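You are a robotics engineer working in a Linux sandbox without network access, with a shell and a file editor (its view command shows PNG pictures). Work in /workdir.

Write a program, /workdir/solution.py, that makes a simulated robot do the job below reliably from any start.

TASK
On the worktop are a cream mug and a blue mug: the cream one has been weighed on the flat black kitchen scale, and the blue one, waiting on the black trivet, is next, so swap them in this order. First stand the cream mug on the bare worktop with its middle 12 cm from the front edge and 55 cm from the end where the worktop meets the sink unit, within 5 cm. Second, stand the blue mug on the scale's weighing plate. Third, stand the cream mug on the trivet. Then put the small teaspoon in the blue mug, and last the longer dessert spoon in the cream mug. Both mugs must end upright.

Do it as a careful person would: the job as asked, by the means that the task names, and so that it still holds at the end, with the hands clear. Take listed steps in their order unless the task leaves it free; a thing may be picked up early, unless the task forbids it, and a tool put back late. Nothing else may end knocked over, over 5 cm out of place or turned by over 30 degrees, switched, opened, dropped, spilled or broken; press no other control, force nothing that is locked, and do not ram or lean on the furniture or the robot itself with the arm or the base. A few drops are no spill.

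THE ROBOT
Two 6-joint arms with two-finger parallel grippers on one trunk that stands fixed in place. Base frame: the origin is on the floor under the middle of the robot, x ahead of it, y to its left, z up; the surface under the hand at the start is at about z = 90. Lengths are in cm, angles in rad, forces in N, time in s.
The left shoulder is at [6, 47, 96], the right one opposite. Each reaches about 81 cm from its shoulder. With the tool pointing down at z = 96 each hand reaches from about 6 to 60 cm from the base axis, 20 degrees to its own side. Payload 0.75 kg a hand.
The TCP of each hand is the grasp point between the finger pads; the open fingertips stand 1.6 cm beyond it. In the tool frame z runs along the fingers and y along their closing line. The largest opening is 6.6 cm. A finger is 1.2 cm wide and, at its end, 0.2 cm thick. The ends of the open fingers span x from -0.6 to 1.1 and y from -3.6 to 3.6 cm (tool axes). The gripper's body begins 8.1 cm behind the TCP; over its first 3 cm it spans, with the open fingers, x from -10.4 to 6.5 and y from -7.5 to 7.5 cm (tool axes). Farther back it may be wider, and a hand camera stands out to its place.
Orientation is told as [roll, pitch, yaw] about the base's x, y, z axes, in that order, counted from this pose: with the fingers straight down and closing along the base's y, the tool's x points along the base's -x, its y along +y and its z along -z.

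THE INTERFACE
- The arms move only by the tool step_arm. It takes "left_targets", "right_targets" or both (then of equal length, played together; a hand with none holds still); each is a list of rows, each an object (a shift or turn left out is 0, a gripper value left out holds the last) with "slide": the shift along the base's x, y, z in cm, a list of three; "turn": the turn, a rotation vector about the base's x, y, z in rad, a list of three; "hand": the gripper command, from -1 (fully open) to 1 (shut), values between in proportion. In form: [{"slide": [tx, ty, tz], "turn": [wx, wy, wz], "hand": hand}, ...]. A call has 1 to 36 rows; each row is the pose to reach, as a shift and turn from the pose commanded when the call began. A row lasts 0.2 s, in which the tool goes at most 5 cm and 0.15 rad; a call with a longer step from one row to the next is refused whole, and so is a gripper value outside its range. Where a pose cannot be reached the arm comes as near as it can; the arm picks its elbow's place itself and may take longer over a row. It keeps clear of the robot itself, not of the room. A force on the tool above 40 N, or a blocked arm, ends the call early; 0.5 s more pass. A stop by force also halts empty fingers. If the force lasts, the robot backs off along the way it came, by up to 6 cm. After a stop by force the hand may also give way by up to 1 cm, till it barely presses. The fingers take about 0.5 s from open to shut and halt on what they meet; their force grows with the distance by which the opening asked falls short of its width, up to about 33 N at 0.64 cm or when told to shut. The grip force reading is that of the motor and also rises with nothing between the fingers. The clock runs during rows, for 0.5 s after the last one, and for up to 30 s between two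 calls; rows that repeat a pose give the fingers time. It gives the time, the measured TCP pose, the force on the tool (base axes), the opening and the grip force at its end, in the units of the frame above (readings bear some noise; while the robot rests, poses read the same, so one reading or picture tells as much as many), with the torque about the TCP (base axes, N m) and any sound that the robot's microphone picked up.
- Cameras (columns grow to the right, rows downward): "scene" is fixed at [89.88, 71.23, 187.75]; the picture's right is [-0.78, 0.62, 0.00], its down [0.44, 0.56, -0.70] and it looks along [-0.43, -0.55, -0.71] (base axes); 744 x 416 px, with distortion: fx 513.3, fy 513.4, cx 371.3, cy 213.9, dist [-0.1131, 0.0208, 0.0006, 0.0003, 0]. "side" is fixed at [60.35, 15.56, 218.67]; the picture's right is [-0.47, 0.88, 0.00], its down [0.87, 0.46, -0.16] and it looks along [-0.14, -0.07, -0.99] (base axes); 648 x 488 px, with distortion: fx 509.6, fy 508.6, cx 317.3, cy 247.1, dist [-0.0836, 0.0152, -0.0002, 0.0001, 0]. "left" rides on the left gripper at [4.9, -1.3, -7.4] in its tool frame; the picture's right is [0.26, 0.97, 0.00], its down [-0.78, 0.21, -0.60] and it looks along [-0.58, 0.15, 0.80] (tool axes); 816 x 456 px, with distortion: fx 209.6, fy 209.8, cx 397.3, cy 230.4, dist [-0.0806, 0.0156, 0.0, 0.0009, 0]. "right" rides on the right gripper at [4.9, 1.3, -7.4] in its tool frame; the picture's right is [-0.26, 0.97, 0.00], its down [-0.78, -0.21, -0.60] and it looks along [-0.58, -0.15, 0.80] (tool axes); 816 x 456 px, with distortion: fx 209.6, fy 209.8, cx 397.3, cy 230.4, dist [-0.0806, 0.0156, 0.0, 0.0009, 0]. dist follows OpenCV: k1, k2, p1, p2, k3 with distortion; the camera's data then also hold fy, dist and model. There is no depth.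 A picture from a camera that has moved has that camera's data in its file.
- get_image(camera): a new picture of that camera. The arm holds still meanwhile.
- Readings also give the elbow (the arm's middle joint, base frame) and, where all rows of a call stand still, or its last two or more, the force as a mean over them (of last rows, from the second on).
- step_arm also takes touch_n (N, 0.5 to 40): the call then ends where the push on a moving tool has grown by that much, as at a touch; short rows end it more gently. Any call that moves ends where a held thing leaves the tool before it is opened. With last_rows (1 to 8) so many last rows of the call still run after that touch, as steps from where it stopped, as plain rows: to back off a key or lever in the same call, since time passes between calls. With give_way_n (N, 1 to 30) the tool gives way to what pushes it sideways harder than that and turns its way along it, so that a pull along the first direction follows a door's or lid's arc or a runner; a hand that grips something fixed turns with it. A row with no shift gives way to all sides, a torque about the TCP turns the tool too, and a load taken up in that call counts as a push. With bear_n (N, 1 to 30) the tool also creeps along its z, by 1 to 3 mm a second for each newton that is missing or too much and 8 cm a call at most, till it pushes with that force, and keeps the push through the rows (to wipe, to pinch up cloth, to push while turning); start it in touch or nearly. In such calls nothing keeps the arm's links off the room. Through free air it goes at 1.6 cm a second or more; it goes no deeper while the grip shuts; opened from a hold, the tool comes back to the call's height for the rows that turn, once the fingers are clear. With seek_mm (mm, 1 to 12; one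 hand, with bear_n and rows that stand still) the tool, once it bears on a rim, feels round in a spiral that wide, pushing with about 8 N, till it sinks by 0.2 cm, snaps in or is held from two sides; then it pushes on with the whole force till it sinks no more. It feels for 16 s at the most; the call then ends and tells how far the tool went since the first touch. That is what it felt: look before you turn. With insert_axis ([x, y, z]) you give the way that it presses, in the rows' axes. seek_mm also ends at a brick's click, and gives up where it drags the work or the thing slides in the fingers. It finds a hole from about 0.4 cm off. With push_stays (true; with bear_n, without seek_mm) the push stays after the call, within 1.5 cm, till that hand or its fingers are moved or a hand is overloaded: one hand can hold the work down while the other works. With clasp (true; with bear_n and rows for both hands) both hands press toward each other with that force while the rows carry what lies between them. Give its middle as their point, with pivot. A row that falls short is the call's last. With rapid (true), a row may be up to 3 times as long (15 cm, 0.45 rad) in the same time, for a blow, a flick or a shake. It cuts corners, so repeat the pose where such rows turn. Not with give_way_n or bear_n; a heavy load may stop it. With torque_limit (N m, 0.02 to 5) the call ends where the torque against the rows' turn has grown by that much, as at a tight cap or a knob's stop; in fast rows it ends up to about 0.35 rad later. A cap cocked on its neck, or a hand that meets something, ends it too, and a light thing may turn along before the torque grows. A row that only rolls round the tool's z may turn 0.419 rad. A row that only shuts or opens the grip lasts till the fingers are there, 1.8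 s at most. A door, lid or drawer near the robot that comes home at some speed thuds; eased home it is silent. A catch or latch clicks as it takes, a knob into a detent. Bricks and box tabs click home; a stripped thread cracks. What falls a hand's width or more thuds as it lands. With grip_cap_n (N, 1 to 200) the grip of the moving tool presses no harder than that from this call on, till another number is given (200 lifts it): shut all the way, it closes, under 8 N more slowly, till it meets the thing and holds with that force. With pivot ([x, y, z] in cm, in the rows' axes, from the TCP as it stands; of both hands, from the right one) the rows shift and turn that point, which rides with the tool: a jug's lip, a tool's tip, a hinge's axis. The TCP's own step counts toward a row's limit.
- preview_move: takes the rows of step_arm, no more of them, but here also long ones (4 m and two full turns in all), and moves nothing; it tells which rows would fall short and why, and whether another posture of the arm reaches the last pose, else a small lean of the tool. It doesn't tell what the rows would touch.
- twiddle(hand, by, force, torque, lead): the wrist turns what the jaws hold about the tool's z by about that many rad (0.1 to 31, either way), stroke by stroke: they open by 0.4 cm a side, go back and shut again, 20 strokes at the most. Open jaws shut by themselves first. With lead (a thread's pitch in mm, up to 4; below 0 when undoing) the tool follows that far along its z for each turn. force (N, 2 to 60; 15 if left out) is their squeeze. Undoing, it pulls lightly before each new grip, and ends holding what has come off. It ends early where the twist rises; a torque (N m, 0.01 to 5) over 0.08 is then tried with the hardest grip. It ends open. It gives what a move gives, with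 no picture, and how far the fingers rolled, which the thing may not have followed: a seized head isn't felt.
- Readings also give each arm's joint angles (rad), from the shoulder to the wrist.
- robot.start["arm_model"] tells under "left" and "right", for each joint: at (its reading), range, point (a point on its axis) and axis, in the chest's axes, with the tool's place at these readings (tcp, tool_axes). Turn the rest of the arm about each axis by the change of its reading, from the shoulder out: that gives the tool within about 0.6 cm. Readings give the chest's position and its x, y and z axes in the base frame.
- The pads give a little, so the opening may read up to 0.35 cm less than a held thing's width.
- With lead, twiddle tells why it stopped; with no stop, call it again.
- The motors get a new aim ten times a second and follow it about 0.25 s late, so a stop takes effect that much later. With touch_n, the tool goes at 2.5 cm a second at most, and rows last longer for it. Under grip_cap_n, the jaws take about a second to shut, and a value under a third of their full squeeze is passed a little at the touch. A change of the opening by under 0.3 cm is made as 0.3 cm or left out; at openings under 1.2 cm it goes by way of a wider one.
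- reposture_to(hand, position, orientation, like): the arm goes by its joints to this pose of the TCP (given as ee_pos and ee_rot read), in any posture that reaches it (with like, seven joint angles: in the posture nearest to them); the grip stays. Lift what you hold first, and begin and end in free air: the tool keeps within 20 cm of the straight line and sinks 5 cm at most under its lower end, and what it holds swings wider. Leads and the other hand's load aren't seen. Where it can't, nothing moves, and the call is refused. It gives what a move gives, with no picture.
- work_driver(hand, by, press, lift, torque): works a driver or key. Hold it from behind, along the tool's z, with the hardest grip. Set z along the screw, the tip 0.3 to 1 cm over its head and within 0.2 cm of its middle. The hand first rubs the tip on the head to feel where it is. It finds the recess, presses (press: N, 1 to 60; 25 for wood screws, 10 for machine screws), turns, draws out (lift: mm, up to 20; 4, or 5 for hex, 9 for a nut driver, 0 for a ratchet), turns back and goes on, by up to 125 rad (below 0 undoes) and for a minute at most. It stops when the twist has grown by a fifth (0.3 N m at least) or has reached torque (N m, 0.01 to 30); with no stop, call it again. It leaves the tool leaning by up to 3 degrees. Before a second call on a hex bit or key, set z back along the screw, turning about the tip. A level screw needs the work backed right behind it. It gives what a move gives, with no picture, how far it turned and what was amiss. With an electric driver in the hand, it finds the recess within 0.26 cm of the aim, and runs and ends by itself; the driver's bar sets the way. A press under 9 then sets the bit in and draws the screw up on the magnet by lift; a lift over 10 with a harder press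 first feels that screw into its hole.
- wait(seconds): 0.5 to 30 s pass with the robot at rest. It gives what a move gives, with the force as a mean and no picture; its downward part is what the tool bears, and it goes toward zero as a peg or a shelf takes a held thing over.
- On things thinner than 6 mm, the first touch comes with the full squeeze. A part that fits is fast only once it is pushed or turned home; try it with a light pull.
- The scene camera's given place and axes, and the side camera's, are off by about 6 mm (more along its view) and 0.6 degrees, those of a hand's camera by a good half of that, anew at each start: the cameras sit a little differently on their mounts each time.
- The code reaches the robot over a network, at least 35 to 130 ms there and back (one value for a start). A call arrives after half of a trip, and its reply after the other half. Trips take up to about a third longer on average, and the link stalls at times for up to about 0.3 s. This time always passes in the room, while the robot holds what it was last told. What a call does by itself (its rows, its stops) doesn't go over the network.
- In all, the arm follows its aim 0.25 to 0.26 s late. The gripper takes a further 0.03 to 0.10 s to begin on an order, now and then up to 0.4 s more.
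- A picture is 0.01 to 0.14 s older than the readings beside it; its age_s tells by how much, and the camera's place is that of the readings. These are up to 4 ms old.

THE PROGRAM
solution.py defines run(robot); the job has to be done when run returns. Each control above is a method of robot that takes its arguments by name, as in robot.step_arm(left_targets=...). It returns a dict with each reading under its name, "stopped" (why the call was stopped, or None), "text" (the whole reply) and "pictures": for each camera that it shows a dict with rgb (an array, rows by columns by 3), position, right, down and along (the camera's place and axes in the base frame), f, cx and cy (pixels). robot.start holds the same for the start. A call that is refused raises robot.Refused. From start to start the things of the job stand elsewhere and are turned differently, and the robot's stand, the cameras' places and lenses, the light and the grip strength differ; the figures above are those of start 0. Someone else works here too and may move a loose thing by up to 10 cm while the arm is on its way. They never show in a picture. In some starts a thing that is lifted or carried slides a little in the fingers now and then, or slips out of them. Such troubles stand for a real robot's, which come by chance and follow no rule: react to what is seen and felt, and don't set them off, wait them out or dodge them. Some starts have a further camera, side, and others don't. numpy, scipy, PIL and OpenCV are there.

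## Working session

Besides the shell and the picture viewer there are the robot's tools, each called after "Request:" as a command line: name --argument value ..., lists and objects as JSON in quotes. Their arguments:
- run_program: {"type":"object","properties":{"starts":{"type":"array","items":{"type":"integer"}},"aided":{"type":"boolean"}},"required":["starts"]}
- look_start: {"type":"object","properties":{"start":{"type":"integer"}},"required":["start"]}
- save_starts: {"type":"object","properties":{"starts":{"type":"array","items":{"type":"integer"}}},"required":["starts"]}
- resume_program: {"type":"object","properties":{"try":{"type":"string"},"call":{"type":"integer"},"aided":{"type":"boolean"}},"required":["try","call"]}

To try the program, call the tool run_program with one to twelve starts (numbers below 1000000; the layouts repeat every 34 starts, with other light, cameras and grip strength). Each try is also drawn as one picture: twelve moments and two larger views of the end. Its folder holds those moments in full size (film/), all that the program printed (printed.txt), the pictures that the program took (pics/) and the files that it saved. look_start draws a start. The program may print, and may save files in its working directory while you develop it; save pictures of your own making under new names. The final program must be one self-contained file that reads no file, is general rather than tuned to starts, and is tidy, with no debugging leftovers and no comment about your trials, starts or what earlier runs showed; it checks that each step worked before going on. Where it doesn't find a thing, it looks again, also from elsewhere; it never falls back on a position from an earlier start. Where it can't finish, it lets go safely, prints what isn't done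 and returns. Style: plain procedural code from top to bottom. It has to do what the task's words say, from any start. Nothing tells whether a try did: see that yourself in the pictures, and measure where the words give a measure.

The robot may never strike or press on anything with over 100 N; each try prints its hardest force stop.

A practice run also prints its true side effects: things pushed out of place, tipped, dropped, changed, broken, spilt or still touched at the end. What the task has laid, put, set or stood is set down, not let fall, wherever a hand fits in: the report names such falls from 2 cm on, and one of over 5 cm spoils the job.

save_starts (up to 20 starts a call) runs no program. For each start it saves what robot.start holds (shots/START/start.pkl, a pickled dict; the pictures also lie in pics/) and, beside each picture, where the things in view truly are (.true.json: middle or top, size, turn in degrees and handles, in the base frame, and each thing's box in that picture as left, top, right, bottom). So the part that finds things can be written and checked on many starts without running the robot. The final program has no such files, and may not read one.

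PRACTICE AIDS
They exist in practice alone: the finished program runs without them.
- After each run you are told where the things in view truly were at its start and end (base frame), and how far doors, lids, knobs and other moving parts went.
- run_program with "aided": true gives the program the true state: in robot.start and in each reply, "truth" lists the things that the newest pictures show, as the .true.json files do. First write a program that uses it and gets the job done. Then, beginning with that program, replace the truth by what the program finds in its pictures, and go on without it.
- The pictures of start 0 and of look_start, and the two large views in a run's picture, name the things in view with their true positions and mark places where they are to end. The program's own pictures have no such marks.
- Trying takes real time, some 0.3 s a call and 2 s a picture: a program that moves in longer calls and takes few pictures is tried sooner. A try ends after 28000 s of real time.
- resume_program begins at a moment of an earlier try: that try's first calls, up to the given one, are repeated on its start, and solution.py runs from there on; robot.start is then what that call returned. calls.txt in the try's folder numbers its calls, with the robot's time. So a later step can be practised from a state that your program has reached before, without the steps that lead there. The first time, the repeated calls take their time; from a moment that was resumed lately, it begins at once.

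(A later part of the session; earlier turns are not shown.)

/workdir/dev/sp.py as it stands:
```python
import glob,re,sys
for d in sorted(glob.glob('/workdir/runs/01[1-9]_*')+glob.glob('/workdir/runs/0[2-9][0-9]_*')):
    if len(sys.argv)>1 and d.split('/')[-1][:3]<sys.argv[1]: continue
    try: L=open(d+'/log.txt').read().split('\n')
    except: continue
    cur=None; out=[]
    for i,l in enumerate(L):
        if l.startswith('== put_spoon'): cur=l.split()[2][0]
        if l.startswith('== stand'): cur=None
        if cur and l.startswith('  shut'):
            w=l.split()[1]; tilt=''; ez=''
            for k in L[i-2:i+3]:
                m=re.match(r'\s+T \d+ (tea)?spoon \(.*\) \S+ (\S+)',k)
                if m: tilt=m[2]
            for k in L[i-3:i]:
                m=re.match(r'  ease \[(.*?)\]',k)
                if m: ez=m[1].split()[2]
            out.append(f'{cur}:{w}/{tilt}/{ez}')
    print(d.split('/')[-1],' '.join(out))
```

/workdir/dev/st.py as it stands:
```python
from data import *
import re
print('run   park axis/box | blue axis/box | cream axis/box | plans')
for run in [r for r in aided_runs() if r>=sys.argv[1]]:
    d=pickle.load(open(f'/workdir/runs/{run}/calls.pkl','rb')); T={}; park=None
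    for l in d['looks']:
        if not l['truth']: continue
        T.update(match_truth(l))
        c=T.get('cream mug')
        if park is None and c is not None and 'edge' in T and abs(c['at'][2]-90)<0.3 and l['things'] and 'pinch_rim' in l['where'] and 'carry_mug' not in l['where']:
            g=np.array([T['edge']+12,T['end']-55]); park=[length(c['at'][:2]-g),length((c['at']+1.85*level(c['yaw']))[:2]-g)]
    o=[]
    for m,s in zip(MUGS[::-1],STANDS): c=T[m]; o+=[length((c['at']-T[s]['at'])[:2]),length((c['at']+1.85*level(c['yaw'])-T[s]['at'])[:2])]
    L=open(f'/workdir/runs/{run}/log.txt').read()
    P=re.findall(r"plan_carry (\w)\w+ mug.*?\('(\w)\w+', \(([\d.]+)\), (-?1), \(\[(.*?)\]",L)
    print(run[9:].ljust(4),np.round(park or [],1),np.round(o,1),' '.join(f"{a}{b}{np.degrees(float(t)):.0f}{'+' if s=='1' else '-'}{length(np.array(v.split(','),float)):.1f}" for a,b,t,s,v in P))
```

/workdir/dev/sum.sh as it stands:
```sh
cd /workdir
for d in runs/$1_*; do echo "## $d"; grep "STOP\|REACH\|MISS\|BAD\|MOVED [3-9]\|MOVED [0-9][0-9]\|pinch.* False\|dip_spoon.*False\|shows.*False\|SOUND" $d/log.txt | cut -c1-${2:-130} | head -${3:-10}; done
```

Request:
run_program --starts '[121,249,226,265,295,250,252,299,230,276,256,203]' --aided true

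```text
start 121: the program ran to its end; ended at 272 s after 177 calls; force stops 0; side effects: none; picture: runs/022_start121/film.png
truly, at the start (base frame, cm): mug middle [49.8, 6.8, 96.5], turned -90.0 degrees; clear worktop end top [55.0, 14.0, 90.0], turned -90.0 degrees; mug middle [50.0, -11.2, 96.5], turned -90.0 degrees; kitchen scale pan top [49.8, 8.6, 91.8], turned -90.0 degrees; trivet top [50.0, -9.4, 91.8], turned -90.0 degrees; teaspoon middle [31.0, 21.2, 90.7], turned 73.0 degrees; spoon middle [31.0, -26.0, 90.9], turned -110.0 degrees
truly, at the end (base frame, cm): mug middle [49.3, -10.6, 96.5], turned -125.0 degrees; clear worktop end top [55.0, 14.0, 90.0], turned -90.0 degrees; mug middle [48.7, 5.1, 96.5], turned -73.0 degrees; kitchen scale pan top [49.8, 8.6, 91.8], turned -90.0 degrees; trivet top [50.0, -9.4, 91.8], turned -90.0 degrees; teaspoon middle [49.9, 5.1, 99.0], turned 134.0 degrees; spoon middle [52.4, -7.5, 100.1], turned -141.0 degrees; new carbon filter middle [63.0, -65.0, 90.3], its own corners [[45.1, -39.0, 90.4], [45.2, -91.2, 90.4], [80.9, -91.2, 90.4], [81.0, -38.9, 90.4]], 100% lying open; new grease filter middle [63.0, -65.0, 90.1], its own corners [[45.1, -39.0, 90.1], [45.2, -91.2, 90.1], [80.9, -91.2, 90.1], [80.9, -38.9, 90.1]], 100% lying open
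truly, parts that move: kitchen scale tare button slides from 0 (shut) to 2 (open) mm: -0 at the start, -0 to -0 on the way, -0 at the end

start 249: the program ran to its end; ended at 271 s after 159 calls; force stops 0; side effects: none; picture: runs/022_start249/film.png
truly, at the start (base frame, cm): mug middle [49.8, 8.0, 96.5], turned -90.0 degrees; clear worktop end top [55.0, 24.0, 90.0], turned -90.0 degrees; mug middle [50.0, -10.0, 96.5], turned -90.0 degrees; kitchen scale pan top [49.8, 9.8, 91.8], turned -90.0 degrees; trivet top [50.0, -8.2, 91.8], turned -90.0 degrees; teaspoon middle [34.6, 27.7, 90.7], turned 57.0 degrees; spoon middle [30.9, -16.5, 90.9], turned 67.0 degrees; kitchen scale tare button middle [39.4, 4.3, 91.9], slid to -0.0 (shut 0.0, open 0.2); kitchen scale middle [48.0, 9.8, 90.9], turned -90.0 degrees; new carbon filter middle [63.0, -55.0, 90.3], its own corners [[45.1, -29.0, 90.4], [45.2, -81.2, 90.4], [80.9, -81.2, 90.4], [81.0, -28.9, 90.4]], 100% lying open; top drawer unit drawer middle [45.7, -57.7, 77.8], slid to 0.0 (shut 0.0, open 47.5); new grease filter middle [63.0, -55.0, 90.1], its own corners [[45.1, -29.0, 90.1], [45.2, -81.2, 90.1], [80.9, -81.2, 90.1], [80.9, -28.9, 90.1]], 100% lying open; trivet middle [50.0, -8.2, 90.9], turned -90.0 degrees
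truly, at the end (base frame, cm): mug middle [49.4, -9.6, 96.5], turned -127.0 degrees; clear worktop end top [55.0, 24.0, 90.0], turned -90.0 degrees; mug middle [49.4, 7.6, 96.5], turned -62.0 degrees; kitchen scale pan top [49.8, 9.8, 91.8], turned -90.0 degrees; trivet top [50.0, -8.2, 91.8], turned -90.0 degrees; teaspoon middle [50.9, 7.3, 99.3], turned 140.0 degrees; spoon middle [52.5, -6.4, 100.1], turned -129.0 degrees; new carbon filter middle [63.0, -55.0, 90.3], its own corners [[45.1, -29.0, 90.4], [45.2, -81.2, 90.4], [80.9, -81.2, 90.4], [81.0, -28.9, 90.4]], 100% lying open; new grease filter middle [63.0, -55.0, 90.1], its own corners [[45.1, -29.0, 90.1], [45.2, -81.2, 90.1], [80.9, -81.2, 90.1], [80.9, -28.9, 90.1]], 100% lying open; top drawer unit drawer middle [45.7, -57.7, 77.8], slid to 0.0 (shut 0.0, open 47.5)
truly, parts that move: kitchen scale tare button slides from 0 (shut) to 2 (open) mm: -0 at the start, -0 to -0 on the way, -0 at the end; top drawer unit drawer slides from 0 (shut) to 475 (open) mm: 0 at the start, 0 to 0 on the way, 0 at the end; left pan cupboard door turns from 0 (shut) to 94 (open) degrees: 0 at the start, 0 to 0 on the way, 0 at the end; right pan cupboard door turns from 0 (shut) to 94 (open) degrees: 0 at the start, 0 to 0 on the way, 0 at the end

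start 226: the program ran to its end; ended at 274 s after 165 calls; force stops 0; side effects: none; picture: runs/022_start226/film.png
truly, at the start (base frame, cm): mug middle [54.8, -4.2, 96.5], turned -90.0 degrees; clear worktop end top [60.0, 14.0, 90.0], turned -90.0 degrees; mug middle [55.0, -22.2, 96.5], turned -90.0 degrees; kitchen scale pan top [54.8, -2.4, 91.8], turned -90.0 degrees; trivet top [55.0, -20.4, 91.8], turned -90.0 degrees; teaspoon middle [32.0, 20.3, 90.7], turned 55.0 degrees; spoon middle [32.3, -39.2, 90.9], turned 94.0 degrees; kitchen scale tare button middle [44.4, -7.9, 91.9], slid to -0.0 (shut 0.0, open 0.2); trivet middle [55.0, -20.4, 90.9], turned -90.0 degrees; kitchen scale middle [53.0, -2.4, 90.9], turned -90.0 degrees
truly, at the end (base frame, cm): mug middle [56.3, -21.4, 96.5], turned -86.0 degrees; clear worktop end top [60.0, 14.0, 90.0], turned -90.0 degrees; mug middle [55.5, -4.3, 96.5], turned -76.0 degrees; kitchen scale pan top [54.8, -2.4, 91.8], turned -90.0 degrees; trivet top [55.0, -20.4, 91.8], turned -90.0 degrees; teaspoon middle [56.6, -4.5, 99.1], turned 139.0 degrees; spoon middle [58.7, -18.6, 100.1], turned -150.0 degrees; trivet middle [55.0, -20.4, 90.9], turned -90.0 degrees
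truly, parts that move: kitchen scale tare button slides from 0 (shut) to 2 (open) mm: -0 at the start, -0 to -0 on the way, -0 at the end; top drawer unit drawer slides from 0 (shut) to 475 (open) mm: 0 at the start, 0 to 0 on the way, 0 at the end

start 265: the program ran to its end; ended at 359 s after 204 calls; force stops 0; side effects: none; picture: runs/022_start265/film.png
truly, at the start (base frame, cm): mug middle [49.8, 3.9, 96.5], turned -90.0 degrees; clear worktop end top [55.0, 24.0, 90.0], turned -90.0 degrees; mug middle [50.0, -14.1, 96.5], turned -90.0 degrees; kitchen scale pan top [49.8, 5.7, 91.8], turned -90.0 degrees; trivet top [50.0, -12.3, 91.8], turned -90.0 degrees; teaspoon middle [33.2, 20.0, 90.7], turned -19.0 degrees; spoon middle [32.1, -27.0, 90.9], turned 70.0 degrees; new carbon filter middle [63.0, -55.0, 90.3], its own corners [[45.1, -29.0, 90.4], [45.2, -81.2, 90.4], [80.9, -81.2, 90.4], [81.0, -28.9, 90.4]], 100% lying open; top drawer unit drawer middle [45.7, -57.7, 77.8], slid to 0.0 (shut 0.0, open 47.5); new grease filter middle [63.0, -55.0, 90.1], its own corners [[45.1, -29.0, 90.1], [45.2, -81.2, 90.1], [80.9, -81.2, 90.1], [80.9, -28.9, 90.1]], 100% lying open
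truly, at the end (base frame, cm): mug middle [50.1, -12.9, 96.5], turned -120.0 degrees; clear worktop end top [55.0, 24.0, 90.0], turned -90.0 degrees; mug middle [49.3, 2.9, 96.5], turned -76.0 degrees; kitchen scale pan top [49.8, 5.7, 91.8], turned -90.0 degrees; trivet top [50.0, -12.3, 91.8], turned -90.0 degrees; teaspoon middle [50.6, 3.0, 99.0], turned 130.0 degrees; spoon middle [28.8, -37.4, 90.9], turned -107.0 degrees; new carbon filter middle [63.0, -55.0, 90.3], its own corners [[45.1, -29.0, 90.4], [45.2, -81.2, 90.4], [80.9, -81.2, 90.4], [81.0, -28.9, 90.4]], 100% lying open; new grease filter middle [63.0, -55.0, 90.1], its own corners [[45.1, -29.0, 90.1], [45.2, -81.2, 90.1], [80.9, -81.2, 90.1], [80.9, -28.9, 90.1]], 100% lying open; top drawer unit drawer middle [45.7, -57.7, 77.8], slid to 0.0 (shut 0.0, open 47.5)
truly, parts that move: top drawer unit drawer slides from 0 (shut) to 475 (open) mm: 0 at the start, 0 to 0 on the way, 0 at the end; kitchen scale tare button slides from 0 (shut) to 2 (open) mm: -0 at the start, -0 to -0 on the way, -0 at the end
Not done, as the dessert spoon cannot be found: putting the dessert spoon in the cream mug; checking that the mugs still stand right

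start 295: the program ran to its end; ended at 254 s after 162 calls; force stops 0; side effects: none; picture: runs/022_start295/film.png
truly, at the start (base frame, cm): mug middle [49.8, 7.7, 96.5], turned -90.0 degrees; clear worktop end top [55.0, 14.0, 90.0], turned -90.0 degrees; mug middle [50.0, -10.3, 96.5], turned -90.0 degrees; kitchen scale pan top [49.8, 9.5, 91.8], turned -90.0 degrees; trivet top [50.0, -8.5, 91.8], turned -90.0 degrees; teaspoon middle [28.3, 27.4, 90.7], turned 134.0 degrees; spoon middle [30.8, -29.7, 90.9], turned -53.0 degrees
truly, at the end (base frame, cm): mug middle [49.0, -9.3, 96.5], turned -136.0 degrees; clear worktop end top [55.0, 14.0, 90.0], turned -90.0 degrees; mug middle [48.9, 6.2, 96.5], turned -75.0 degrees; kitchen scale pan top [49.8, 9.5, 91.8], turned -90.0 degrees; trivet top [50.0, -8.5, 91.8], turned -90.0 degrees; teaspoon middle [50.0, 6.3, 98.9], turned 134.0 degrees; spoon middle [52.3, -6.3, 100.1], turned -135.0 degrees; new carbon filter middle [63.0, -65.0, 90.3], its own corners [[45.1, -39.0, 90.4], [45.2, -91.2, 90.4], [80.9, -91.2, 90.4], [81.0, -38.9, 90.4]], 100% lying open; new grease filter middle [63.0, -65.0, 90.1], its own corners [[45.1, -39.0, 90.1], [45.2, -91.2, 90.1], [80.9, -91.2, 90.1], [80.9, -38.9, 90.1]], 100% lying open
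truly, parts that move: kitchen scale tare button slides from 0 (shut) to 2 (open) mm: -0 at the start, -0 to -0 on the way, -0 at the end; left pan cupboard door turns from 0 (shut) to 94 (open) degrees: 0 at the start, 0 to 0 on the way, 0 at the end

start 250: the program ran to its end; ended at 333 s after 187 calls; force stops 0; side effects: none; picture: runs/022_start250/film.png
truly, at the start (base frame, cm): mug middle [59.8, -7.9, 96.5], turned -90.0 degrees; clear worktop end top [65.0, 9.0, 90.0], turned -90.0 degrees; mug middle [60.0, -25.9, 96.5], turned -90.0 degrees; kitchen scale pan top [59.8, -6.1, 91.8], turned -90.0 degrees; trivet top [60.0, -24.1, 91.8], turned -90.0 degrees; teaspoon middle [37.6, 14.5, 90.7], turned -79.0 degrees; spoon middle [38.7, -28.4, 90.9], turned 90.0 degrees; kitchen scale tare button middle [49.4, -11.6, 91.9], slid to -0.0 (shut 0.0, open 0.2); trivet middle [60.0, -24.1, 90.9], turned -90.0 degrees; kitchen scale middle [58.0, -6.1, 90.9], turned -90.0 degrees
truly, at the end (base frame, cm): mug middle [60.1, -25.9, 96.5], turned -103.0 degrees; clear worktop end top [65.0, 9.0, 90.0], turned -90.0 degrees; mug middle [58.8, -8.9, 96.5], turned -79.0 degrees; kitchen scale pan top [59.8, -6.1, 91.8], turned -90.0 degrees; trivet top [60.0, -24.1, 91.8], turned -90.0 degrees; teaspoon middle [56.7, -5.0, 99.2], turned -47.0 degrees; spoon middle [62.9, -23.1, 100.0], turned -154.0 degrees; trivet middle [60.0, -24.1, 90.9], turned -90.0 degrees
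truly, parts that move: kitchen scale tare button slides from 0 (shut) to 2 (open) mm: -0 at the start, -0 to -0 on the way, -0 at the end
The teaspoon was let go in the blue mug and lies nowhere else, but does not show there.

start 252: the program ran to its end; ended at 269 s after 165 calls; force stops 0; side effects: none; picture: runs/022_start252/film.png
truly, at the start (base frame, cm): mug middle [49.8, 4.0, 96.5], turned -90.0 degrees; clear worktop end top [55.0, 24.0, 90.0], turned -90.0 degrees; mug middle [50.0, -14.0, 96.5], turned -90.0 degrees; kitchen scale pan top [49.8, 5.8, 91.8], turned -90.0 degrees; trivet top [50.0, -12.2, 91.8], turned -90.0 degrees; teaspoon middle [25.1, 20.3, 90.7], turned 80.0 degrees; spoon middle [34.1, -23.3, 90.9], turned -68.0 degrees; kitchen scale tare button middle [39.4, 0.3, 91.9], slid to -0.0 (shut 0.0, open 0.2); trivet middle [50.0, -12.2, 90.9], turned -90.0 degrees; kitchen scale middle [48.0, 5.8, 90.9], turned -90.0 degrees
truly, at the end (base frame, cm): mug middle [49.5, -13.3, 96.5], turned -125.0 degrees; clear worktop end top [55.0, 24.0, 90.0], turned -90.0 degrees; mug middle [48.8, 2.2, 96.5], turned -74.0 degrees; kitchen scale pan top [49.8, 5.8, 91.8], turned -90.0 degrees; trivet top [50.0, -12.2, 91.8], turned -90.0 degrees; teaspoon middle [49.9, 2.1, 99.0], turned 129.0 degrees; spoon middle [52.9, -10.5, 100.1], turned -147.0 degrees; new carbon filter middle [63.0, -55.0, 90.3], its own corners [[45.1, -29.0, 90.4], [45.2, -81.2, 90.4], [80.9, -81.2, 90.4], [81.0, -28.9, 90.4]], 100% lying open; new grease filter middle [63.0, -55.0, 90.1], its own corners [[45.1, -29.0, 90.1], [45.2, -81.2, 90.1], [80.9, -81.2, 90.1], [80.9, -28.9, 90.1]], 100% lying open; top drawer unit drawer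 middle [45.7, -57.7, 77.8], slid to 0.0 (shut 0.0, open 47.5)
truly, parts that move: kitchen scale tare button slides from 0 (shut) to 2 (open) mm: -0 at the start, -0 to -0 on the way, -0 at the end; top drawer unit drawer slides from 0 (shut) to 475 (open) mm: 0 at the start, 0 to 0 on the way, 0 at the end

start 299: the program ran to its end; ended at 293 s after 169 calls; force stops 0; side effects: none; picture: runs/022_start299/film.png
truly, at the start (base frame, cm): mug middle [49.8, 3.9, 96.5], turned -90.0 degrees; clear worktop end top [55.0, 24.0, 90.0], turned -90.0 degrees; mug middle [50.0, -14.1, 96.5], turned -90.0 degrees; kitchen scale pan top [49.8, 5.7, 91.8], turned -90.0 degrees; trivet top [50.0, -12.3, 91.8], turned -90.0 degrees; teaspoon middle [33.2, 20.0, 90.7], turned -19.0 degrees; spoon middle [32.1, -27.0, 90.9], turned 69.0 degrees; kitchen scale tare button middle [39.4, 0.2, 91.9], slid to -0.0 (shut 0.0, open 0.2); trivet middle [50.0, -12.3, 90.9], turned -90.0 degrees; kitchen scale middle [48.0, 5.7, 90.9], turned -90.0 degrees
truly, at the end (base frame, cm): mug middle [49.2, -13.5, 96.5], turned -129.0 degrees; clear worktop end top [55.0, 24.0, 90.0], turned -90.0 degrees; mug middle [49.5, 2.8, 96.5], turned -76.0 degrees; kitchen scale pan top [49.8, 5.7, 91.8], turned -90.0 degrees; trivet top [50.0, -12.3, 91.8], turned -90.0 degrees; teaspoon middle [50.9, 2.9, 99.0], turned 137.0 degrees; spoon middle [52.3, -10.4, 100.1], turned -143.0 degrees; new carbon filter middle [63.0, -55.0, 90.3], its own corners [[45.1, -29.0, 90.4], [45.2, -81.2, 90.4], [80.9, -81.2, 90.4], [81.0, -28.9, 90.4]], 100% lying open; new grease filter middle [63.0, -55.0, 90.1], its own corners [[45.1, -29.0, 90.1], [45.2, -81.2,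 90.1], [80.9, -81.2, 90.1], [80.9, -28.9, 90.1]], 100% lying open
truly, parts that move: kitchen scale tare button slides from 0 (shut) to 2 (open) mm: -0 at the start, -0 to -0 on the way, -0 at the end

start 230: the program ran to its end; ended at 259 s after 149 calls; force stops 0; side effects: none; picture: runs/022_start230/film.png
truly, at the start (base frame, cm): mug middle [49.8, 9.1, 96.5], turned -90.0 degrees; clear worktop end top [55.0, 24.0, 90.0], turned -90.0 degrees; mug middle [50.0, -8.9, 96.5], turned -90.0 degrees; kitchen scale pan top [49.8, 10.9, 91.8], turned -90.0 degrees; trivet top [50.0, -7.1, 91.8], turned -90.0 degrees; teaspoon middle [28.0, 22.6, 90.7], turned -139.0 degrees; spoon middle [32.4, -27.4, 90.9], turned 22.0 degrees; new carbon filter middle [63.0, -55.0, 90.3], its own corners [[45.1, -29.0, 90.4], [45.2, -81.2, 90.4], [80.9, -81.2, 90.4], [81.0, -28.9, 90.4]], 100% lying open; top drawer unit drawer middle [45.7, -57.7, 77.8], slid to 0.0 (shut 0.0, open 47.5); new grease filter middle [63.0, -55.0, 90.1], its own corners [[45.1, -29.0, 90.1], [45.2, -81.2, 90.1], [80.9, -81.2, 90.1], [80.9, -28.9, 90.1]], 100% lying open
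truly, at the end (base frame, cm): mug middle [49.6, -7.9, 96.5], turned -128.0 degrees; clear worktop end top [55.0, 24.0, 90.0], turned -90.0 degrees; mug middle [49.0, 8.4, 96.5], turned -69.0 degrees; kitchen scale pan top [49.8, 10.9, 91.8], turned -90.0 degrees; trivet top [50.0, -7.1, 91.8], turned -90.0 degrees; teaspoon middle [50.0, 8.2, 99.0], turned 139.0 degrees; spoon middle [52.4, -4.5, 100.0], turned -130.0 degrees; new carbon filter middle [63.0, -55.0, 90.3], its own corners [[45.1, -29.0, 90.4], [45.2, -81.2, 90.4], [80.9, -81.2, 90.4], [81.0, -28.9, 90.4]], 100% lying open; new grease filter middle [63.0, -55.0, 90.1], its own corners [[45.1, -29.0, 90.1], [45.2, -81.2, 90.1], [80.9, -81.2, 90.1], [80.9, -28.9, 90.1]], 100% lying open; top drawer unit drawer middle [45.7, -57.7, 77.8], slid to 0.0 (shut 0.0, open 47.5)
truly, parts that move: top drawer unit drawer slides from 0 (shut) to 475 (open) mm: 0 at the start, 0 to 0 on the way, 0 at the end; kitchen scale tare button slides from 0 (shut) to 2 (open) mm: -0 at the start, -0 to -0 on the way, -0 at the end

start 276: the program ran to its end; ended at 292 s after 186 calls; force stops 2, the hardest at 40 N; side effects: none; picture: runs/022_start276/film.png
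truly, at the start (base frame, cm): mug middle [49.8, 8.5, 96.5], turned -90.0 degrees; clear worktop end top [55.0, 14.0, 90.0], turned -90.0 degrees; mug middle [50.0, -9.5, 96.5], turned -90.0 degrees; kitchen scale pan top [49.8, 10.3, 91.8], turned -90.0 degrees; trivet top [50.0, -7.7, 91.8], turned -90.0 degrees; teaspoon middle [32.6, 28.8, 90.7], turned 128.0 degrees; spoon middle [28.4, -28.8, 90.9], turned 60.0 degrees; kitchen scale tare button middle [39.4, 4.8, 91.9], slid to -0.0 (shut 0.0, open 0.2); kitchen scale middle [48.0, 10.3, 90.9], turned -90.0 degrees; trivet middle [50.0, -7.7, 90.9], turned -90.0 degrees
truly, at the end (base frame, cm): mug middle [49.5, -8.2, 96.5], turned -123.0 degrees; clear worktop end top [55.0, 14.0, 90.0], turned -90.0 degrees; mug middle [50.0, 9.1, 96.5], turned -60.0 degrees; kitchen scale pan top [49.8, 10.3, 91.8], turned -90.0 degrees; trivet top [50.0, -7.7, 91.8], turned -90.0 degrees; teaspoon middle [50.8, 9.1, 99.0], turned 139.0 degrees; spoon middle [52.8, -5.1, 100.2], turned -127.0 degrees; new carbon filter middle [63.0, -65.0, 90.3], its own corners [[45.1, -39.0, 90.4], [45.2, -91.2, 90.4], [80.9, -91.2, 90.4], [81.0, -38.9, 90.4]], 100% lying open; new grease filter middle [63.0, -65.0, 90.1], its own corners [[45.1, -39.0, 90.1], [45.2, -91.2, 90.1], [80.9, -91.2, 90.1], [80.9, -38.9, 90.1]], 100% lying open
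truly, parts that move: kitchen scale tare button slides from 0 (shut) to 2 (open) mm: -0 at the start, -0 to -0 on the way, -0 at the end

start 256: the program ran to its end; ended at 266 s after 151 calls; force stops 0; side effects: none; picture: runs/022_start256/film.png
truly, at the start (base frame, cm): mug middle [49.8, 8.5, 96.5], turned -90.0 degrees; clear worktop end top [55.0, 24.0, 90.0], turned -90.0 degrees; mug middle [50.0, -9.5, 96.5], turned -90.0 degrees; kitchen scale pan top [49.8, 10.3, 91.8], turned -90.0 degrees; trivet top [50.0, -7.7, 91.8], turned -90.0 degrees; teaspoon middle [26.3, 25.1, 90.7], turned -105.0 degrees; spoon middle [33.5, -31.2, 90.9], turned 8.0 degrees; new carbon filter middle [63.0, -55.0, 90.3], its own corners [[45.1, -29.0, 90.4], [45.2, -81.2, 90.4], [80.9, -81.2, 90.4], [81.0, -28.9, 90.4]], 100% lying open; top drawer unit drawer middle [45.7, -57.7, 77.8], slid to 0.0 (shut 0.0, open 47.5); new grease filter middle [63.0, -55.0, 90.1], its own corners [[45.1, -29.0, 90.1], [45.2, -81.2, 90.1], [80.9, -81.2, 90.1], [80.9, -28.9, 90.1]], 100% lying open
truly, at the end (base frame, cm): mug middle [50.3, -8.5, 96.5], turned -111.0 degrees; clear worktop end top [55.0, 24.0, 90.0], turned -90.0 degrees; mug middle [48.5, 6.6, 96.5], turned -75.0 degrees; kitchen scale pan top [49.8, 10.3, 91.8], turned -90.0 degrees; trivet top [50.0, -7.7, 91.8], turned -90.0 degrees; teaspoon middle [49.6, 6.5, 99.0], turned 139.0 degrees; spoon middle [52.8, -4.9, 100.0], turned -134.0 degrees; new carbon filter middle [63.0, -55.0, 90.3], its own corners [[45.1, -29.0, 90.4], [45.2, -81.2, 90.4], [80.9, -81.2, 90.4], [81.0, -28.9, 90.4]], 100% lying open; new grease filter middle [63.0, -55.0, 90.1], its own corners [[45.1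, -29.0, 90.1], [45.2, -81.2, 90.1], [80.9, -81.2, 90.1], [80.9, -28.9, 90.1]], 100% lying open
truly, parts that move: top drawer unit drawer slides from 0 (shut) to 475 (open) mm: 0 at the start, 0 to 0 on the way, 0 at the end; kitchen scale tare button slides from 0 (shut) to 2 (open) mm: -0 at the start, -0 to -0 on the way, -0 at the end

start 203: the program ran to its end; ended at 252 s after 149 calls; force stops 0; side effects: none; picture: runs/022_start203/film.png
truly, at the start (base frame, cm): mug middle [49.8, -7.5, 96.5], turned -90.0 degrees; clear worktop end top [55.0, 9.0, 90.0], turned -90.0 degrees; mug middle [50.0, -25.5, 96.5], turned -90.0 degrees; kitchen scale pan top [49.8, -5.7, 91.8], turned -90.0 degrees; trivet top [50.0, -23.7, 91.8], turned -90.0 degrees; teaspoon middle [29.3, 13.0, 90.7], turned -35.0 degrees; spoon middle [25.4, -43.5, 90.9], turned -92.0 degrees; kitchen scale tare button middle [39.4, -11.2, 91.9], slid to -0.0 (shut 0.0, open 0.2); trivet middle [50.0, -23.7, 90.9], turned -90.0 degrees; kitchen scale middle [48.0, -5.7, 90.9], turned -90.0 degrees
truly, at the end (base frame, cm): mug middle [50.4, -25.3, 96.5], turned -94.0 degrees; clear worktop end top [55.0, 9.0, 90.0], turned -90.0 degrees; mug middle [50.8, -7.2, 96.5], turned -70.0 degrees; kitchen scale pan top [49.8, -5.7, 91.8], turned -90.0 degrees; trivet top [50.0, -23.7, 91.8], turned -90.0 degrees; teaspoon middle [52.1, -7.0, 99.0], turned 131.0 degrees; spoon middle [52.9, -22.3, 100.0], turned -151.0 degrees; trivet middle [50.0, -23.7, 90.9], turned -90.0 degrees; kitchen scale tare button middle [39.4, -11.2, 91.9], slid to -0.0 (shut 0.0, open 0.2)
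truly, parts that move: kitchen scale tare button slides from 0 (shut) to 2 (open) mm: -0 at the start, -0 to -0 on the way, -0 at the end; top drawer unit drawer slides from 0 (shut) to 475 (open) mm: 0 at the start, 0 to 0 on the way, 0 at the end
```

```bash
cd /workdir; sh dev/sum.sh 017 120 8; python3 dev/sp.py 017; cd dev; python3 st.py 017
```

```text
## runs/017_*
022_start121 t:0.81/0/0.08 d:0.81/1/0.
022_start203 t:0.82/1/0. d:0.82/4/0.02
022_start226 t:0.81/18/0. t:0.78/15/-0. d:0.76/0/0.
022_start230 t:0.81/2/0. d:0.76/1/0.
022_start249 t:0.81/3/0. d:0.78/1/0.
022_start250 t:0.8/4/0. d:0.8/1/0.
022_start252 t:0.0//0. t:0.78/18/-0.05 d:0.78/2/0.
022_start256 t:0.8/1/0. d:0.8/1/0.
022_start265 t:0.81/1/0. t:0.83/4/0. d:0.78/2/-0.
022_start276 t:0.83/4/0. d:0.79/8/0.
022_start295 t:0.81/7/0. d:0.78/2/0.
022_start299 t:0.81/1/0. d:0.78/1/0. d:0.78/2/0.
run   park axis/box | blue axis/box | cream axis/box | plans
121  [0.1 1.8] [2.4 3.7 0.5 1.4] cl19+0.0 br46+2.9 br49+3.4 cr22+0.0
203  [2.4 1.6] [0.4 1.8 0.6 1.6] cr25+0.0 br25+0.0 cr16+0.0
226  [2.7 1.4] [0.3 2.  1.4 1.6] cr40+0.0 br37+1.1 cr16+0.0
230  [2.5 3.4] [1.7 2.6 1.  0.9] cl16+0.0 br49+3.4 cr22+0.0
249  [2.3 3.1] [1.4 2.2 0.5 1.5] cl19+0.0 br49+3.4 cr22+0.0
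250  [2.7 2.3] [1.7 3.  0.5 1.8] cr46+0.0 br43+2.3 cr22+0.0
252  [2.7 3.2] [2.4 3.7 0.7 1.2] cl28+0.0 br46+2.9 cr19+0.0
256  [2.4 3. ] [2.6 3.9 1.3 0.9] cl19+0.0 br52+3.4 cr25+0.0
265  [2.7 3.1] [1.4 2.8 1.4 0.6] cl25+0.0 br43+2.3 cr19+0.0
276  [0.8 1.3] [0.8 1.2 1.2 0.7] cl19+0.0 br49+3.4 br52+3.4 cr25+0.0
295  [0.5 1.4] [2.  3.4 0.6 1.3] cl19+0.0 br49+3.4 cr25+0.0 cr25+0.0
299  [2.2 3.1] [1.3 2.9 0.4 1.4] cl28+0.0 br43+2.3 cr19+0.0grep: runs/017_*/log.txt: No such file or directory
```

```bash
cd /workdir; sh dev/sum.sh 022 130 7; sed -n '/== put_spoon dessert/,$p' runs/022_start265/log.txt | grep -v "  move\|  view" | cut -c1-130 | head -24
```

```text
## runs/022_start121
 loc #82 cream mug MISS rff [0.63 0.64 0.  ] best [33.51 -5.11 90.  ] 0.2s
## runs/022_start203
   REACH 131 ["right hand out of reach, approached as far as the arm can: row 4 (row 4: the arm can't take that pose from this pos
## runs/022_start226
   STOP 96 stopped in row 3 (left hand): the held thing left the tool; the commanded pose is now the measured one
 -> dip_spoon left blue mug False cpu 29
   REACH 147 ["right hand out of reach, approached as far as the arm can: row 5 (row 5: the arm can't take that pose from this pos
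## runs/022_start230
## runs/022_start249
 loc #4 cream mug MISS fflrlr [0.89 0.56 0.  ] best [49.21 10.28 91.8 ] 0.3s
 loc #10 cream mug MISS rff [0.95 0.57 0.  ] best [49.19 10.42 91.8 ] 0.3s
## runs/022_start250
 shows blue mug False [23.29]
 shows blue mug False [19.28]
 shows blue mug False [18.44]
 shows blue mug False [15.81]
 loc #122 teaspoon MISS l [ 0.09  1.   13.04] best [52.7   4.32 65.71  3.56] 1.2s
 loc #124 teaspoon MISS l [ 0.1   1.   13.56] best [37.03  9.92 26.96  0.85] 0.9s
 loc #126 teaspoon MISS l [ 0.09  1.   14.19] best [54.32  3.91 68.51  3.54] 1.0s
## runs/022_start252
 -> pinch_handle left teaspoon False cpu 29
 loc #100 teaspoon ok l [ 1.19  1.   13.74] at [32.7 27.6 90. ] -105 MOVED 6.4 err [ 0.3 -0.2  0.4] -1 0.5s
## runs/022_start256
## runs/022_start265
   STOP 98 stopped in row 21 (left hand): the held thing left the tool; the commanded pose is now the measured one
 -> dip_spoon left blue mug False cpu 29
 -> dip_spoon right cream mug False cpu 36
 loc #160 dessert spoon MISS r [ 0.22  1.   14.93] best [ 56.87 -25.19  42.53 -21.05] 0.9s
 loc #162 dessert spoon MISS r [ 0.2  0.  19.6] best [ 57.53 -24.69  38.28 -21.  ] 0.9s
 loc #164 dessert spoon MISS r [ 0.27  0.99 12.19] best [ 52.68 -26.01  42.47 -19.36] 0.6s
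 loc #166 dessert spoon MISS r [ 0.21  1.   18.28] best [ 58.26 -22.    42.66 -31.53] 0.9s
## runs/022_start276
   STOP 50 stopped in row 2 (right hand): the force on the tool passed its limit at 40 N (the readings are from after the stop); t
   STOP 52 stopped in row 3 (right hand): the force on the tool passed its limit at 40 N (the readings are from after the stop); t
 loc #88 blue mug ok rff [1.17 0.85 0.  ] at [49.1 10.7 91.8] -60 MOVED 3.4 err [ 0. -0.  0.] -0 0.3s
## runs/022_start295
 loc #32 cream mug MISS ff [0.58 0.54 0.  ] best [34.5  -4.87 90.  ] 0.2s
 loc #68 cream mug ok r [0.97 0.78 0.  ] at [32.5  0.4 90. ] -110 MOVED 5.5 err [ 0.5 -0.5  0. ] 4 0.1s
 -> pinch_rim right cream mug False cpu 27
 loc #71 cream mug ok rff [0.89 0.71 0.  ] at [31.3  3.4 90. ] -115 MOVED 3.2 err [ 0.3 -0.   0. ] -0 0.3s
## runs/022_start299
   STOP 130 stopped in row 7 (right hand): the held thing left the tool; the commanded pose is now the measured one
 -> dip_spoon right cream mug False cpu 34
 loc #134 dessert spoon ok r [ 1.24  1.   19.31] at [ 33.3 -21.6  90. ] -108 MOVED 4.7 err [-0.   0.7  0. ] -1 0.5s
== put_spoon dessert spoon cream mug
 loc #138 dessert spoon ok r [ 1.29  1.   19.44] at [ 35.6 -18.1  90. ] -111 err [0.2 0.  0. ] -1 0.5s
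 -> plan_spoon dessert spoon cream mug ('right', ([ 31.36, -29.12,  91.6 ]), ([ 0., -0., -1.])) cpu 35
 loc #142 dessert spoon ok r [ 1.41  1.   19.28] at [ 35.6 -18.1  90. ] -110 err [0.2 0.  0. ] -0 0.5s
  ease [-0.03 -0.02 -0.  ] F [6.4, 4.8, 5.1]
      T 147 spoon (32.0, -26.9, 90.9) 69.0 1
  shut 0.78 32.9 F [5.3, 5.5, 5.0]
 -> pinch_handle right dessert spoon True cpu 36
      T 148 spoon (31.8, -27.2, 93.6) 69.0 2
      T 149 spoon (29.7, -33.1, 99.1) -112.0 119
      T 150 spoon (28.2, -37.0, 93.6) -110.0 159
      T 151 spoon (27.2, -37.1, 92.5) -113.0 89
  ease [-0.03  0.04  0.  ] F [6.1, 5.4, -1.8]
      T 153 spoon (28.8, -37.4, 90.9) -107.0 14
 -> dip_spoon right cream mug False cpu 36
 loc #160 dessert spoon MISS r [ 0.22  1.   14.93] best [ 56.87 -25.19  42.53 -21.05] 0.9s
 loc #162 dessert spoon MISS r [ 0.2  0.  19.6] best [ 57.53 -24.69  38.28 -21.  ] 0.9s
 loc #164 dessert spoon MISS r [ 0.27  0.99 12.19] best [ 52.68 -26.01  42.47 -19.36] 0.6s
 loc #166 dessert spoon MISS r [ 0.21  1.   18.28] best [ 58.26 -22.    42.66 -31.53] 0.9s
 loc #168 dessert spoon MISS r [ 0.18  1.   12.4 ] best [37.27 -3.29 49.62 -4.48] 0.9s
 loc #170 dessert spoon MISS r [ 0.39  1.   17.61] best [ 42.51 -33.83  45.66 -51.16] 0.9s
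 loc #172 dessert spoon MISS r [ 0.28  1.   11.54] best [37.74 -3.13 48.75 -6.58] 0.7s
 loc #175 dessert spoon MISS l [ 0.1   1.   13.48] best [35.92 10.37 36.84 -3.08] 0.8s
 loc #177 dessert spoon MISS l [ 0.18  1.   13.92] best [51.02 35.84 63.42 42.16] 0.4s
```

```bash
cd /workdir; sed -n '/== stand_mug blue mug scale$/,/== stand_mug cream mug trivet/p' runs/022_start276/log.txt | grep -v "  view\| loc" | cut -c1-175 | head -50; grep -B4 -A5 STOP runs/016_start114/log.txt | cut -c1-175
```

```text
== stand_mug blue mug scale
 -> plan_carry blue mug scale ('right', (0.8552113334772214), 1, ([-2.07, -2.7 , -0.  ])) cpu 18
  move l #33 x1 t=55.3 [ 32.4   4.8 114. ] err [-0.07  0.05 -0.38] [0.3 0.2 0. ] lag [  1. -33. -29.   1.  15.  -1.] w 6.61 F [-1.0, 2.8, -11.9]
  move l #34 x1 t=59.9 [ 31.  47. 116.] err [-0.21  0.29  0.07] [-0.1  0.5  0.2] lag [  9. -19.   3.  -1.   0.  12.] w 6.61 F [12.3, -1.3, 9.4]
  move r #36 x1 t=65.0 [ 44.6  -7.9 114. ] err [ 0.04  0.2  -0.41] [-0.8  0.4  0.4] lag [  2. -16.  -2.   4. -15.   1.] w 6.61 F [-11.9, -12.9, -8.2]
  move r #38 x2 t=67.4 [ 44.6  -7.9 107. ] err [ 0.1   0.09 -0.33] [-0.1  0.1  0. ] lag [ -3. -48.   9.   0. -11.  -2.] w 6.61 F [13.8, 14.6, 5.7]
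  move r #40 x1 t=69.7 [ 47.4  -5.1 104. ] err [-0.22 -0.07  0.02] [-0.1 -0.3  0.2] lag [ -0.  -4. -18.   3.  -5.   4.] w 6.61 F [-13.2, -14.2, -3.4]
  move r #43 x1 t=72.9 [ 47.3  -5.2 101. ] err [-0.11  0.01 -0.16] [-0.2  0.1  0.1] lag [-0. -7.  5. -1. -7.  0.] w 3.2 F [1.6, 3.8, 7.2]
      T 44 mug (49.7, -9.7, 96.7) -94.0 2
  shut 0.74 26.9 F [-4.1, -3.6, 3.0]
 -> pinch_rim right blue mug True cpu 20
 -> way_for_mug blue mug [([49.87, -7.62, 94.2 ]), ([47.83,  7.49, 94.2 ])] cpu 20
      T 45 mug (50.7, -8.9, 99.4) -88.0 7
  move r #45 x1 t=75.2 [ 47.3  -5.2 103.2] err [0.12 0.16 0.67] [ 0.7 -0.4 -0.3] lag [ -0. -61. -14.   1.  -5.  -7.] w 0.56 F [0.8, -0.6, -13.9]
      T 46 mug (48.8, 6.1, 98.5) -78.0 7
  move r #46 x1 t=78.4 [ 44.9   9.5 103.2] err [ 0.15  0.01 -0.1 ] [ 0.3  0.5 -0.5] lag [  3. -18. -12.  -4.  -5.  -6.] w 0.56 F [-20.2, -29.2, -12.8]
 -> way_for_mug blue mug [([47.83,  7.49, 94.2 ]), ([49.87, -7.62, 94.2 ])] cpu 21
      T 50 mug (48.5, 6.1, 99.3) -77.0 7
   STOP 50 stopped in row 2 (right hand): the force on the tool passed its limit at 40 N (the readings are from after the stop); the commanded pose is now the measured one
      T 51 mug (48.9, 6.4, 100.4) -78.0 9
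  move r #51 x2 t=81.2 [ 44.9   9.5 103.2] err [0.27 0.06 1.53] [ 1.7 -0.7 -0.5] lag [ -3. -17. -14.   3. -18.  -5.] w 0.56 F [-18.7, -25.0, -9.3]
      T 52 mug (49.1, 5.7, 100.2) -78.0 9
   STOP 52 stopped in row 3 (right hand): the force on the tool passed its limit at 40 N (the readings are from after the stop); the commanded pose is now the measured one
      T 53 mug (50.8, -8.6, 100.8) -87.0 9
  move r #53 x2 t=87.7 [ 47.3  -5.2 103.2] err [0.12 0.27 1.9 ] [ 1.7 -1.5  0.2] lag [ -2. -60.   4.   1. -18.  -4.] w 0.54 F [17.7, 16.6, -1.7]
      T 57 mug (50.6, -9.0, 96.8) -87.0 8
  move r #57 x1 t=90.9 [ 47.3  -5.2 100.2] err [-0.11  0.13  0.73] [ 0.1 -0.7 -0.1] lag [ -2.  -8.  10.  16. -23. -16.] w 0.52 F [1.3, 2.0, 6.9]
  ease [ 0.01 -0.01 -0.  ] F [-2.5, -4.3, -10.3]
      T 59 mug (50.9, -8.4, 96.5) -75.0 0
  move r #60 x1 t=94.6 [ 47.2  -5.  104.5] err [-0.1  -0.38 -0.74] [-1.4  0.3 -0.3] lag [ -3. -47.  -3.   3.  -1.  -4.] w 3.19 F [0.0, 0.6, -10.7]
  move r #62 x1 t=96.9 [ 44.4  -7.9 107. ] err [0.02 0.24 0.58] [ 0.6 -0.4  0.1] lag [ -4. -43.  21.  -1.  -2.  -3.] w 6.59 F [15.2, 13.7, 2.5]
 -> plan_carry blue mug scale ('right', (0.9075712110370514), 1, ([-2.07, -2.7 , -0.  ])) cpu 24
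  move r #68 x2 t=102.0 [ 45.   -6.9 107. ] err [-0.11  0.04  0.15] [0.2 0.1 0.1] lag [ -4.  -0.  20. -10. -17.  -1.] w 6.59 F [2.1, 2.9, 8.3]
  move r #70 x1 t=104.4 [ 47.8  -4.1 104. ] err [-0.05  0.12  0.05] [0.4 0.1 0.1] lag [ -4.  -1.  -3. -14. -11.  10.] w 6.59 F [-14.5, -13.3, -3.2]
  move r #73 x1 t=107.5 [ 47.8  -4.1 101. ] err [-0.09  0.1  -0.3 ] [-0.1  0.3 -0.3] lag [ -2.  -6.  18. -29. -12.  21.] w 3.19 F [2.3, 3.6, 8.1]
      T 74 mug (50.6, -8.5, 96.6) -78.0 1
  shut 0.85 27.5 F [1.2, 1.4, 8.0]
 -> pinch_rim right blue mug True cpu 25
 -> way_for_mug blue mug [([50.33, -6.52, 94.2 ]), ([47.86,  7.54, 94.2 ])] cpu 25
      T 75 mug (52.0, -6.9, 99.1) -66.0 14
  move r #75 x1 t=109.8 [ 47.8  -4.1 103.1] err [-0.04  0.33  0.69] [ 1.  0. -0.] lag [ -5. -59.  -1. -17.  -9.   1.] w 0.59 F [6.2, 7.3, -8.5]
      T 76 mug (49.7, 7.5, 98.0) -56.0 14
  move r #76 x1 t=112.8 [ 45.    9.5 103.1] err [ 0.14  0.38 -0.2 ] [ 0.7  1.  -0.3] lag [  3. -29.  25. -18. -18.  -2.] w 0.59 F [-20.5, -27.5, -11.2]
      T 80 mug (49.7, 7.7, 97.0) -56.0 15
  move r #80 x1 t=115.4 [ 45.    9.5 100.1] err [0.03 0.45 1.48] [ 1.7 -0.4  0.3] lag [  1. -66.  47. -21. -31.   5.] w 0.58 F [18.9, 26.9, 4.6]
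      T 81 mug (49.6, 7.8, 97.0) -56.0 16
  ease [-0.07  0.09  0.1 ] F [-10.2, -11.4, -9.8]
      T 82 mug (50.0, 9.1, 96.5) -60.0 0
  move r #83 x1 t=119.7 [ 45.   10.  105.1] err [-0.08  0.   -0.65] [ 0.   0.6 -0.1] lag [ -2. -53.  -3.  -9.   3.   2.] w 3.19 F [-2.2, -2.5, -9.4]
  move r #85 x1 t=122.2 [ 42.7   6.7 107.6] err [-0.05  0.24 -0.24] [0.1 0.4 0.3] lag [  0. -57.  27. -13. -15.   5.] w 6.59 F [14.5, 18.1, 2.9]
 -> way_for_mug cream mug [([59.91, -6.31, 94.2 ]), ([41.43, -9.76, 94.2 ])] cpu 16
      T 19 mug (60.6, -7.3, 98.8) -80.0 3
  move r #19 x1 t=39.1 [ 57.6  -3.6 104. ] err [-0.01  0.12 -0.07] [ 0.1  0.1 -0.1] lag [ -2. -12. -23.   5.  -2. -11.] w 0.55 F [-27.0, -21.9, -12.7]
      T 20 mug (59.9, -7.4, 98.8) -79.0 3
   STOP 20 stopped in row 3 (right hand): the force on the tool passed its limit at 40 N (the readings are from after the stop); the commanded pose is now the measured one
      T 21 mug (42.9, -10.3, 100.9) -69.0 5
  move r #21 x2 t=47.1 [ 38.7  -7.5 104. ] err [0.38 0.27 1.98] [ 1.9 -1.8 -0.5] lag [  2. -50.  -9.  -1.  -9.  -4.] w 0.55 F [15.0, 14.7, 0.9]
      T 22 mug (42.5, -10.5, 94.8) -69.0 3
  move r #22 x1 t=50.2 [38.7 -7.5 99.2] err [-0.03  0.14  0.64] [ 0.6 -0.8  0. ] lag [  4.  -1.  -5. -18.  -6.  18.] w 0.55 F [-1.6, -0.4, 8.4]
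      T 23 mug (42.5, -10.4, 94.8) -68.0 2
```

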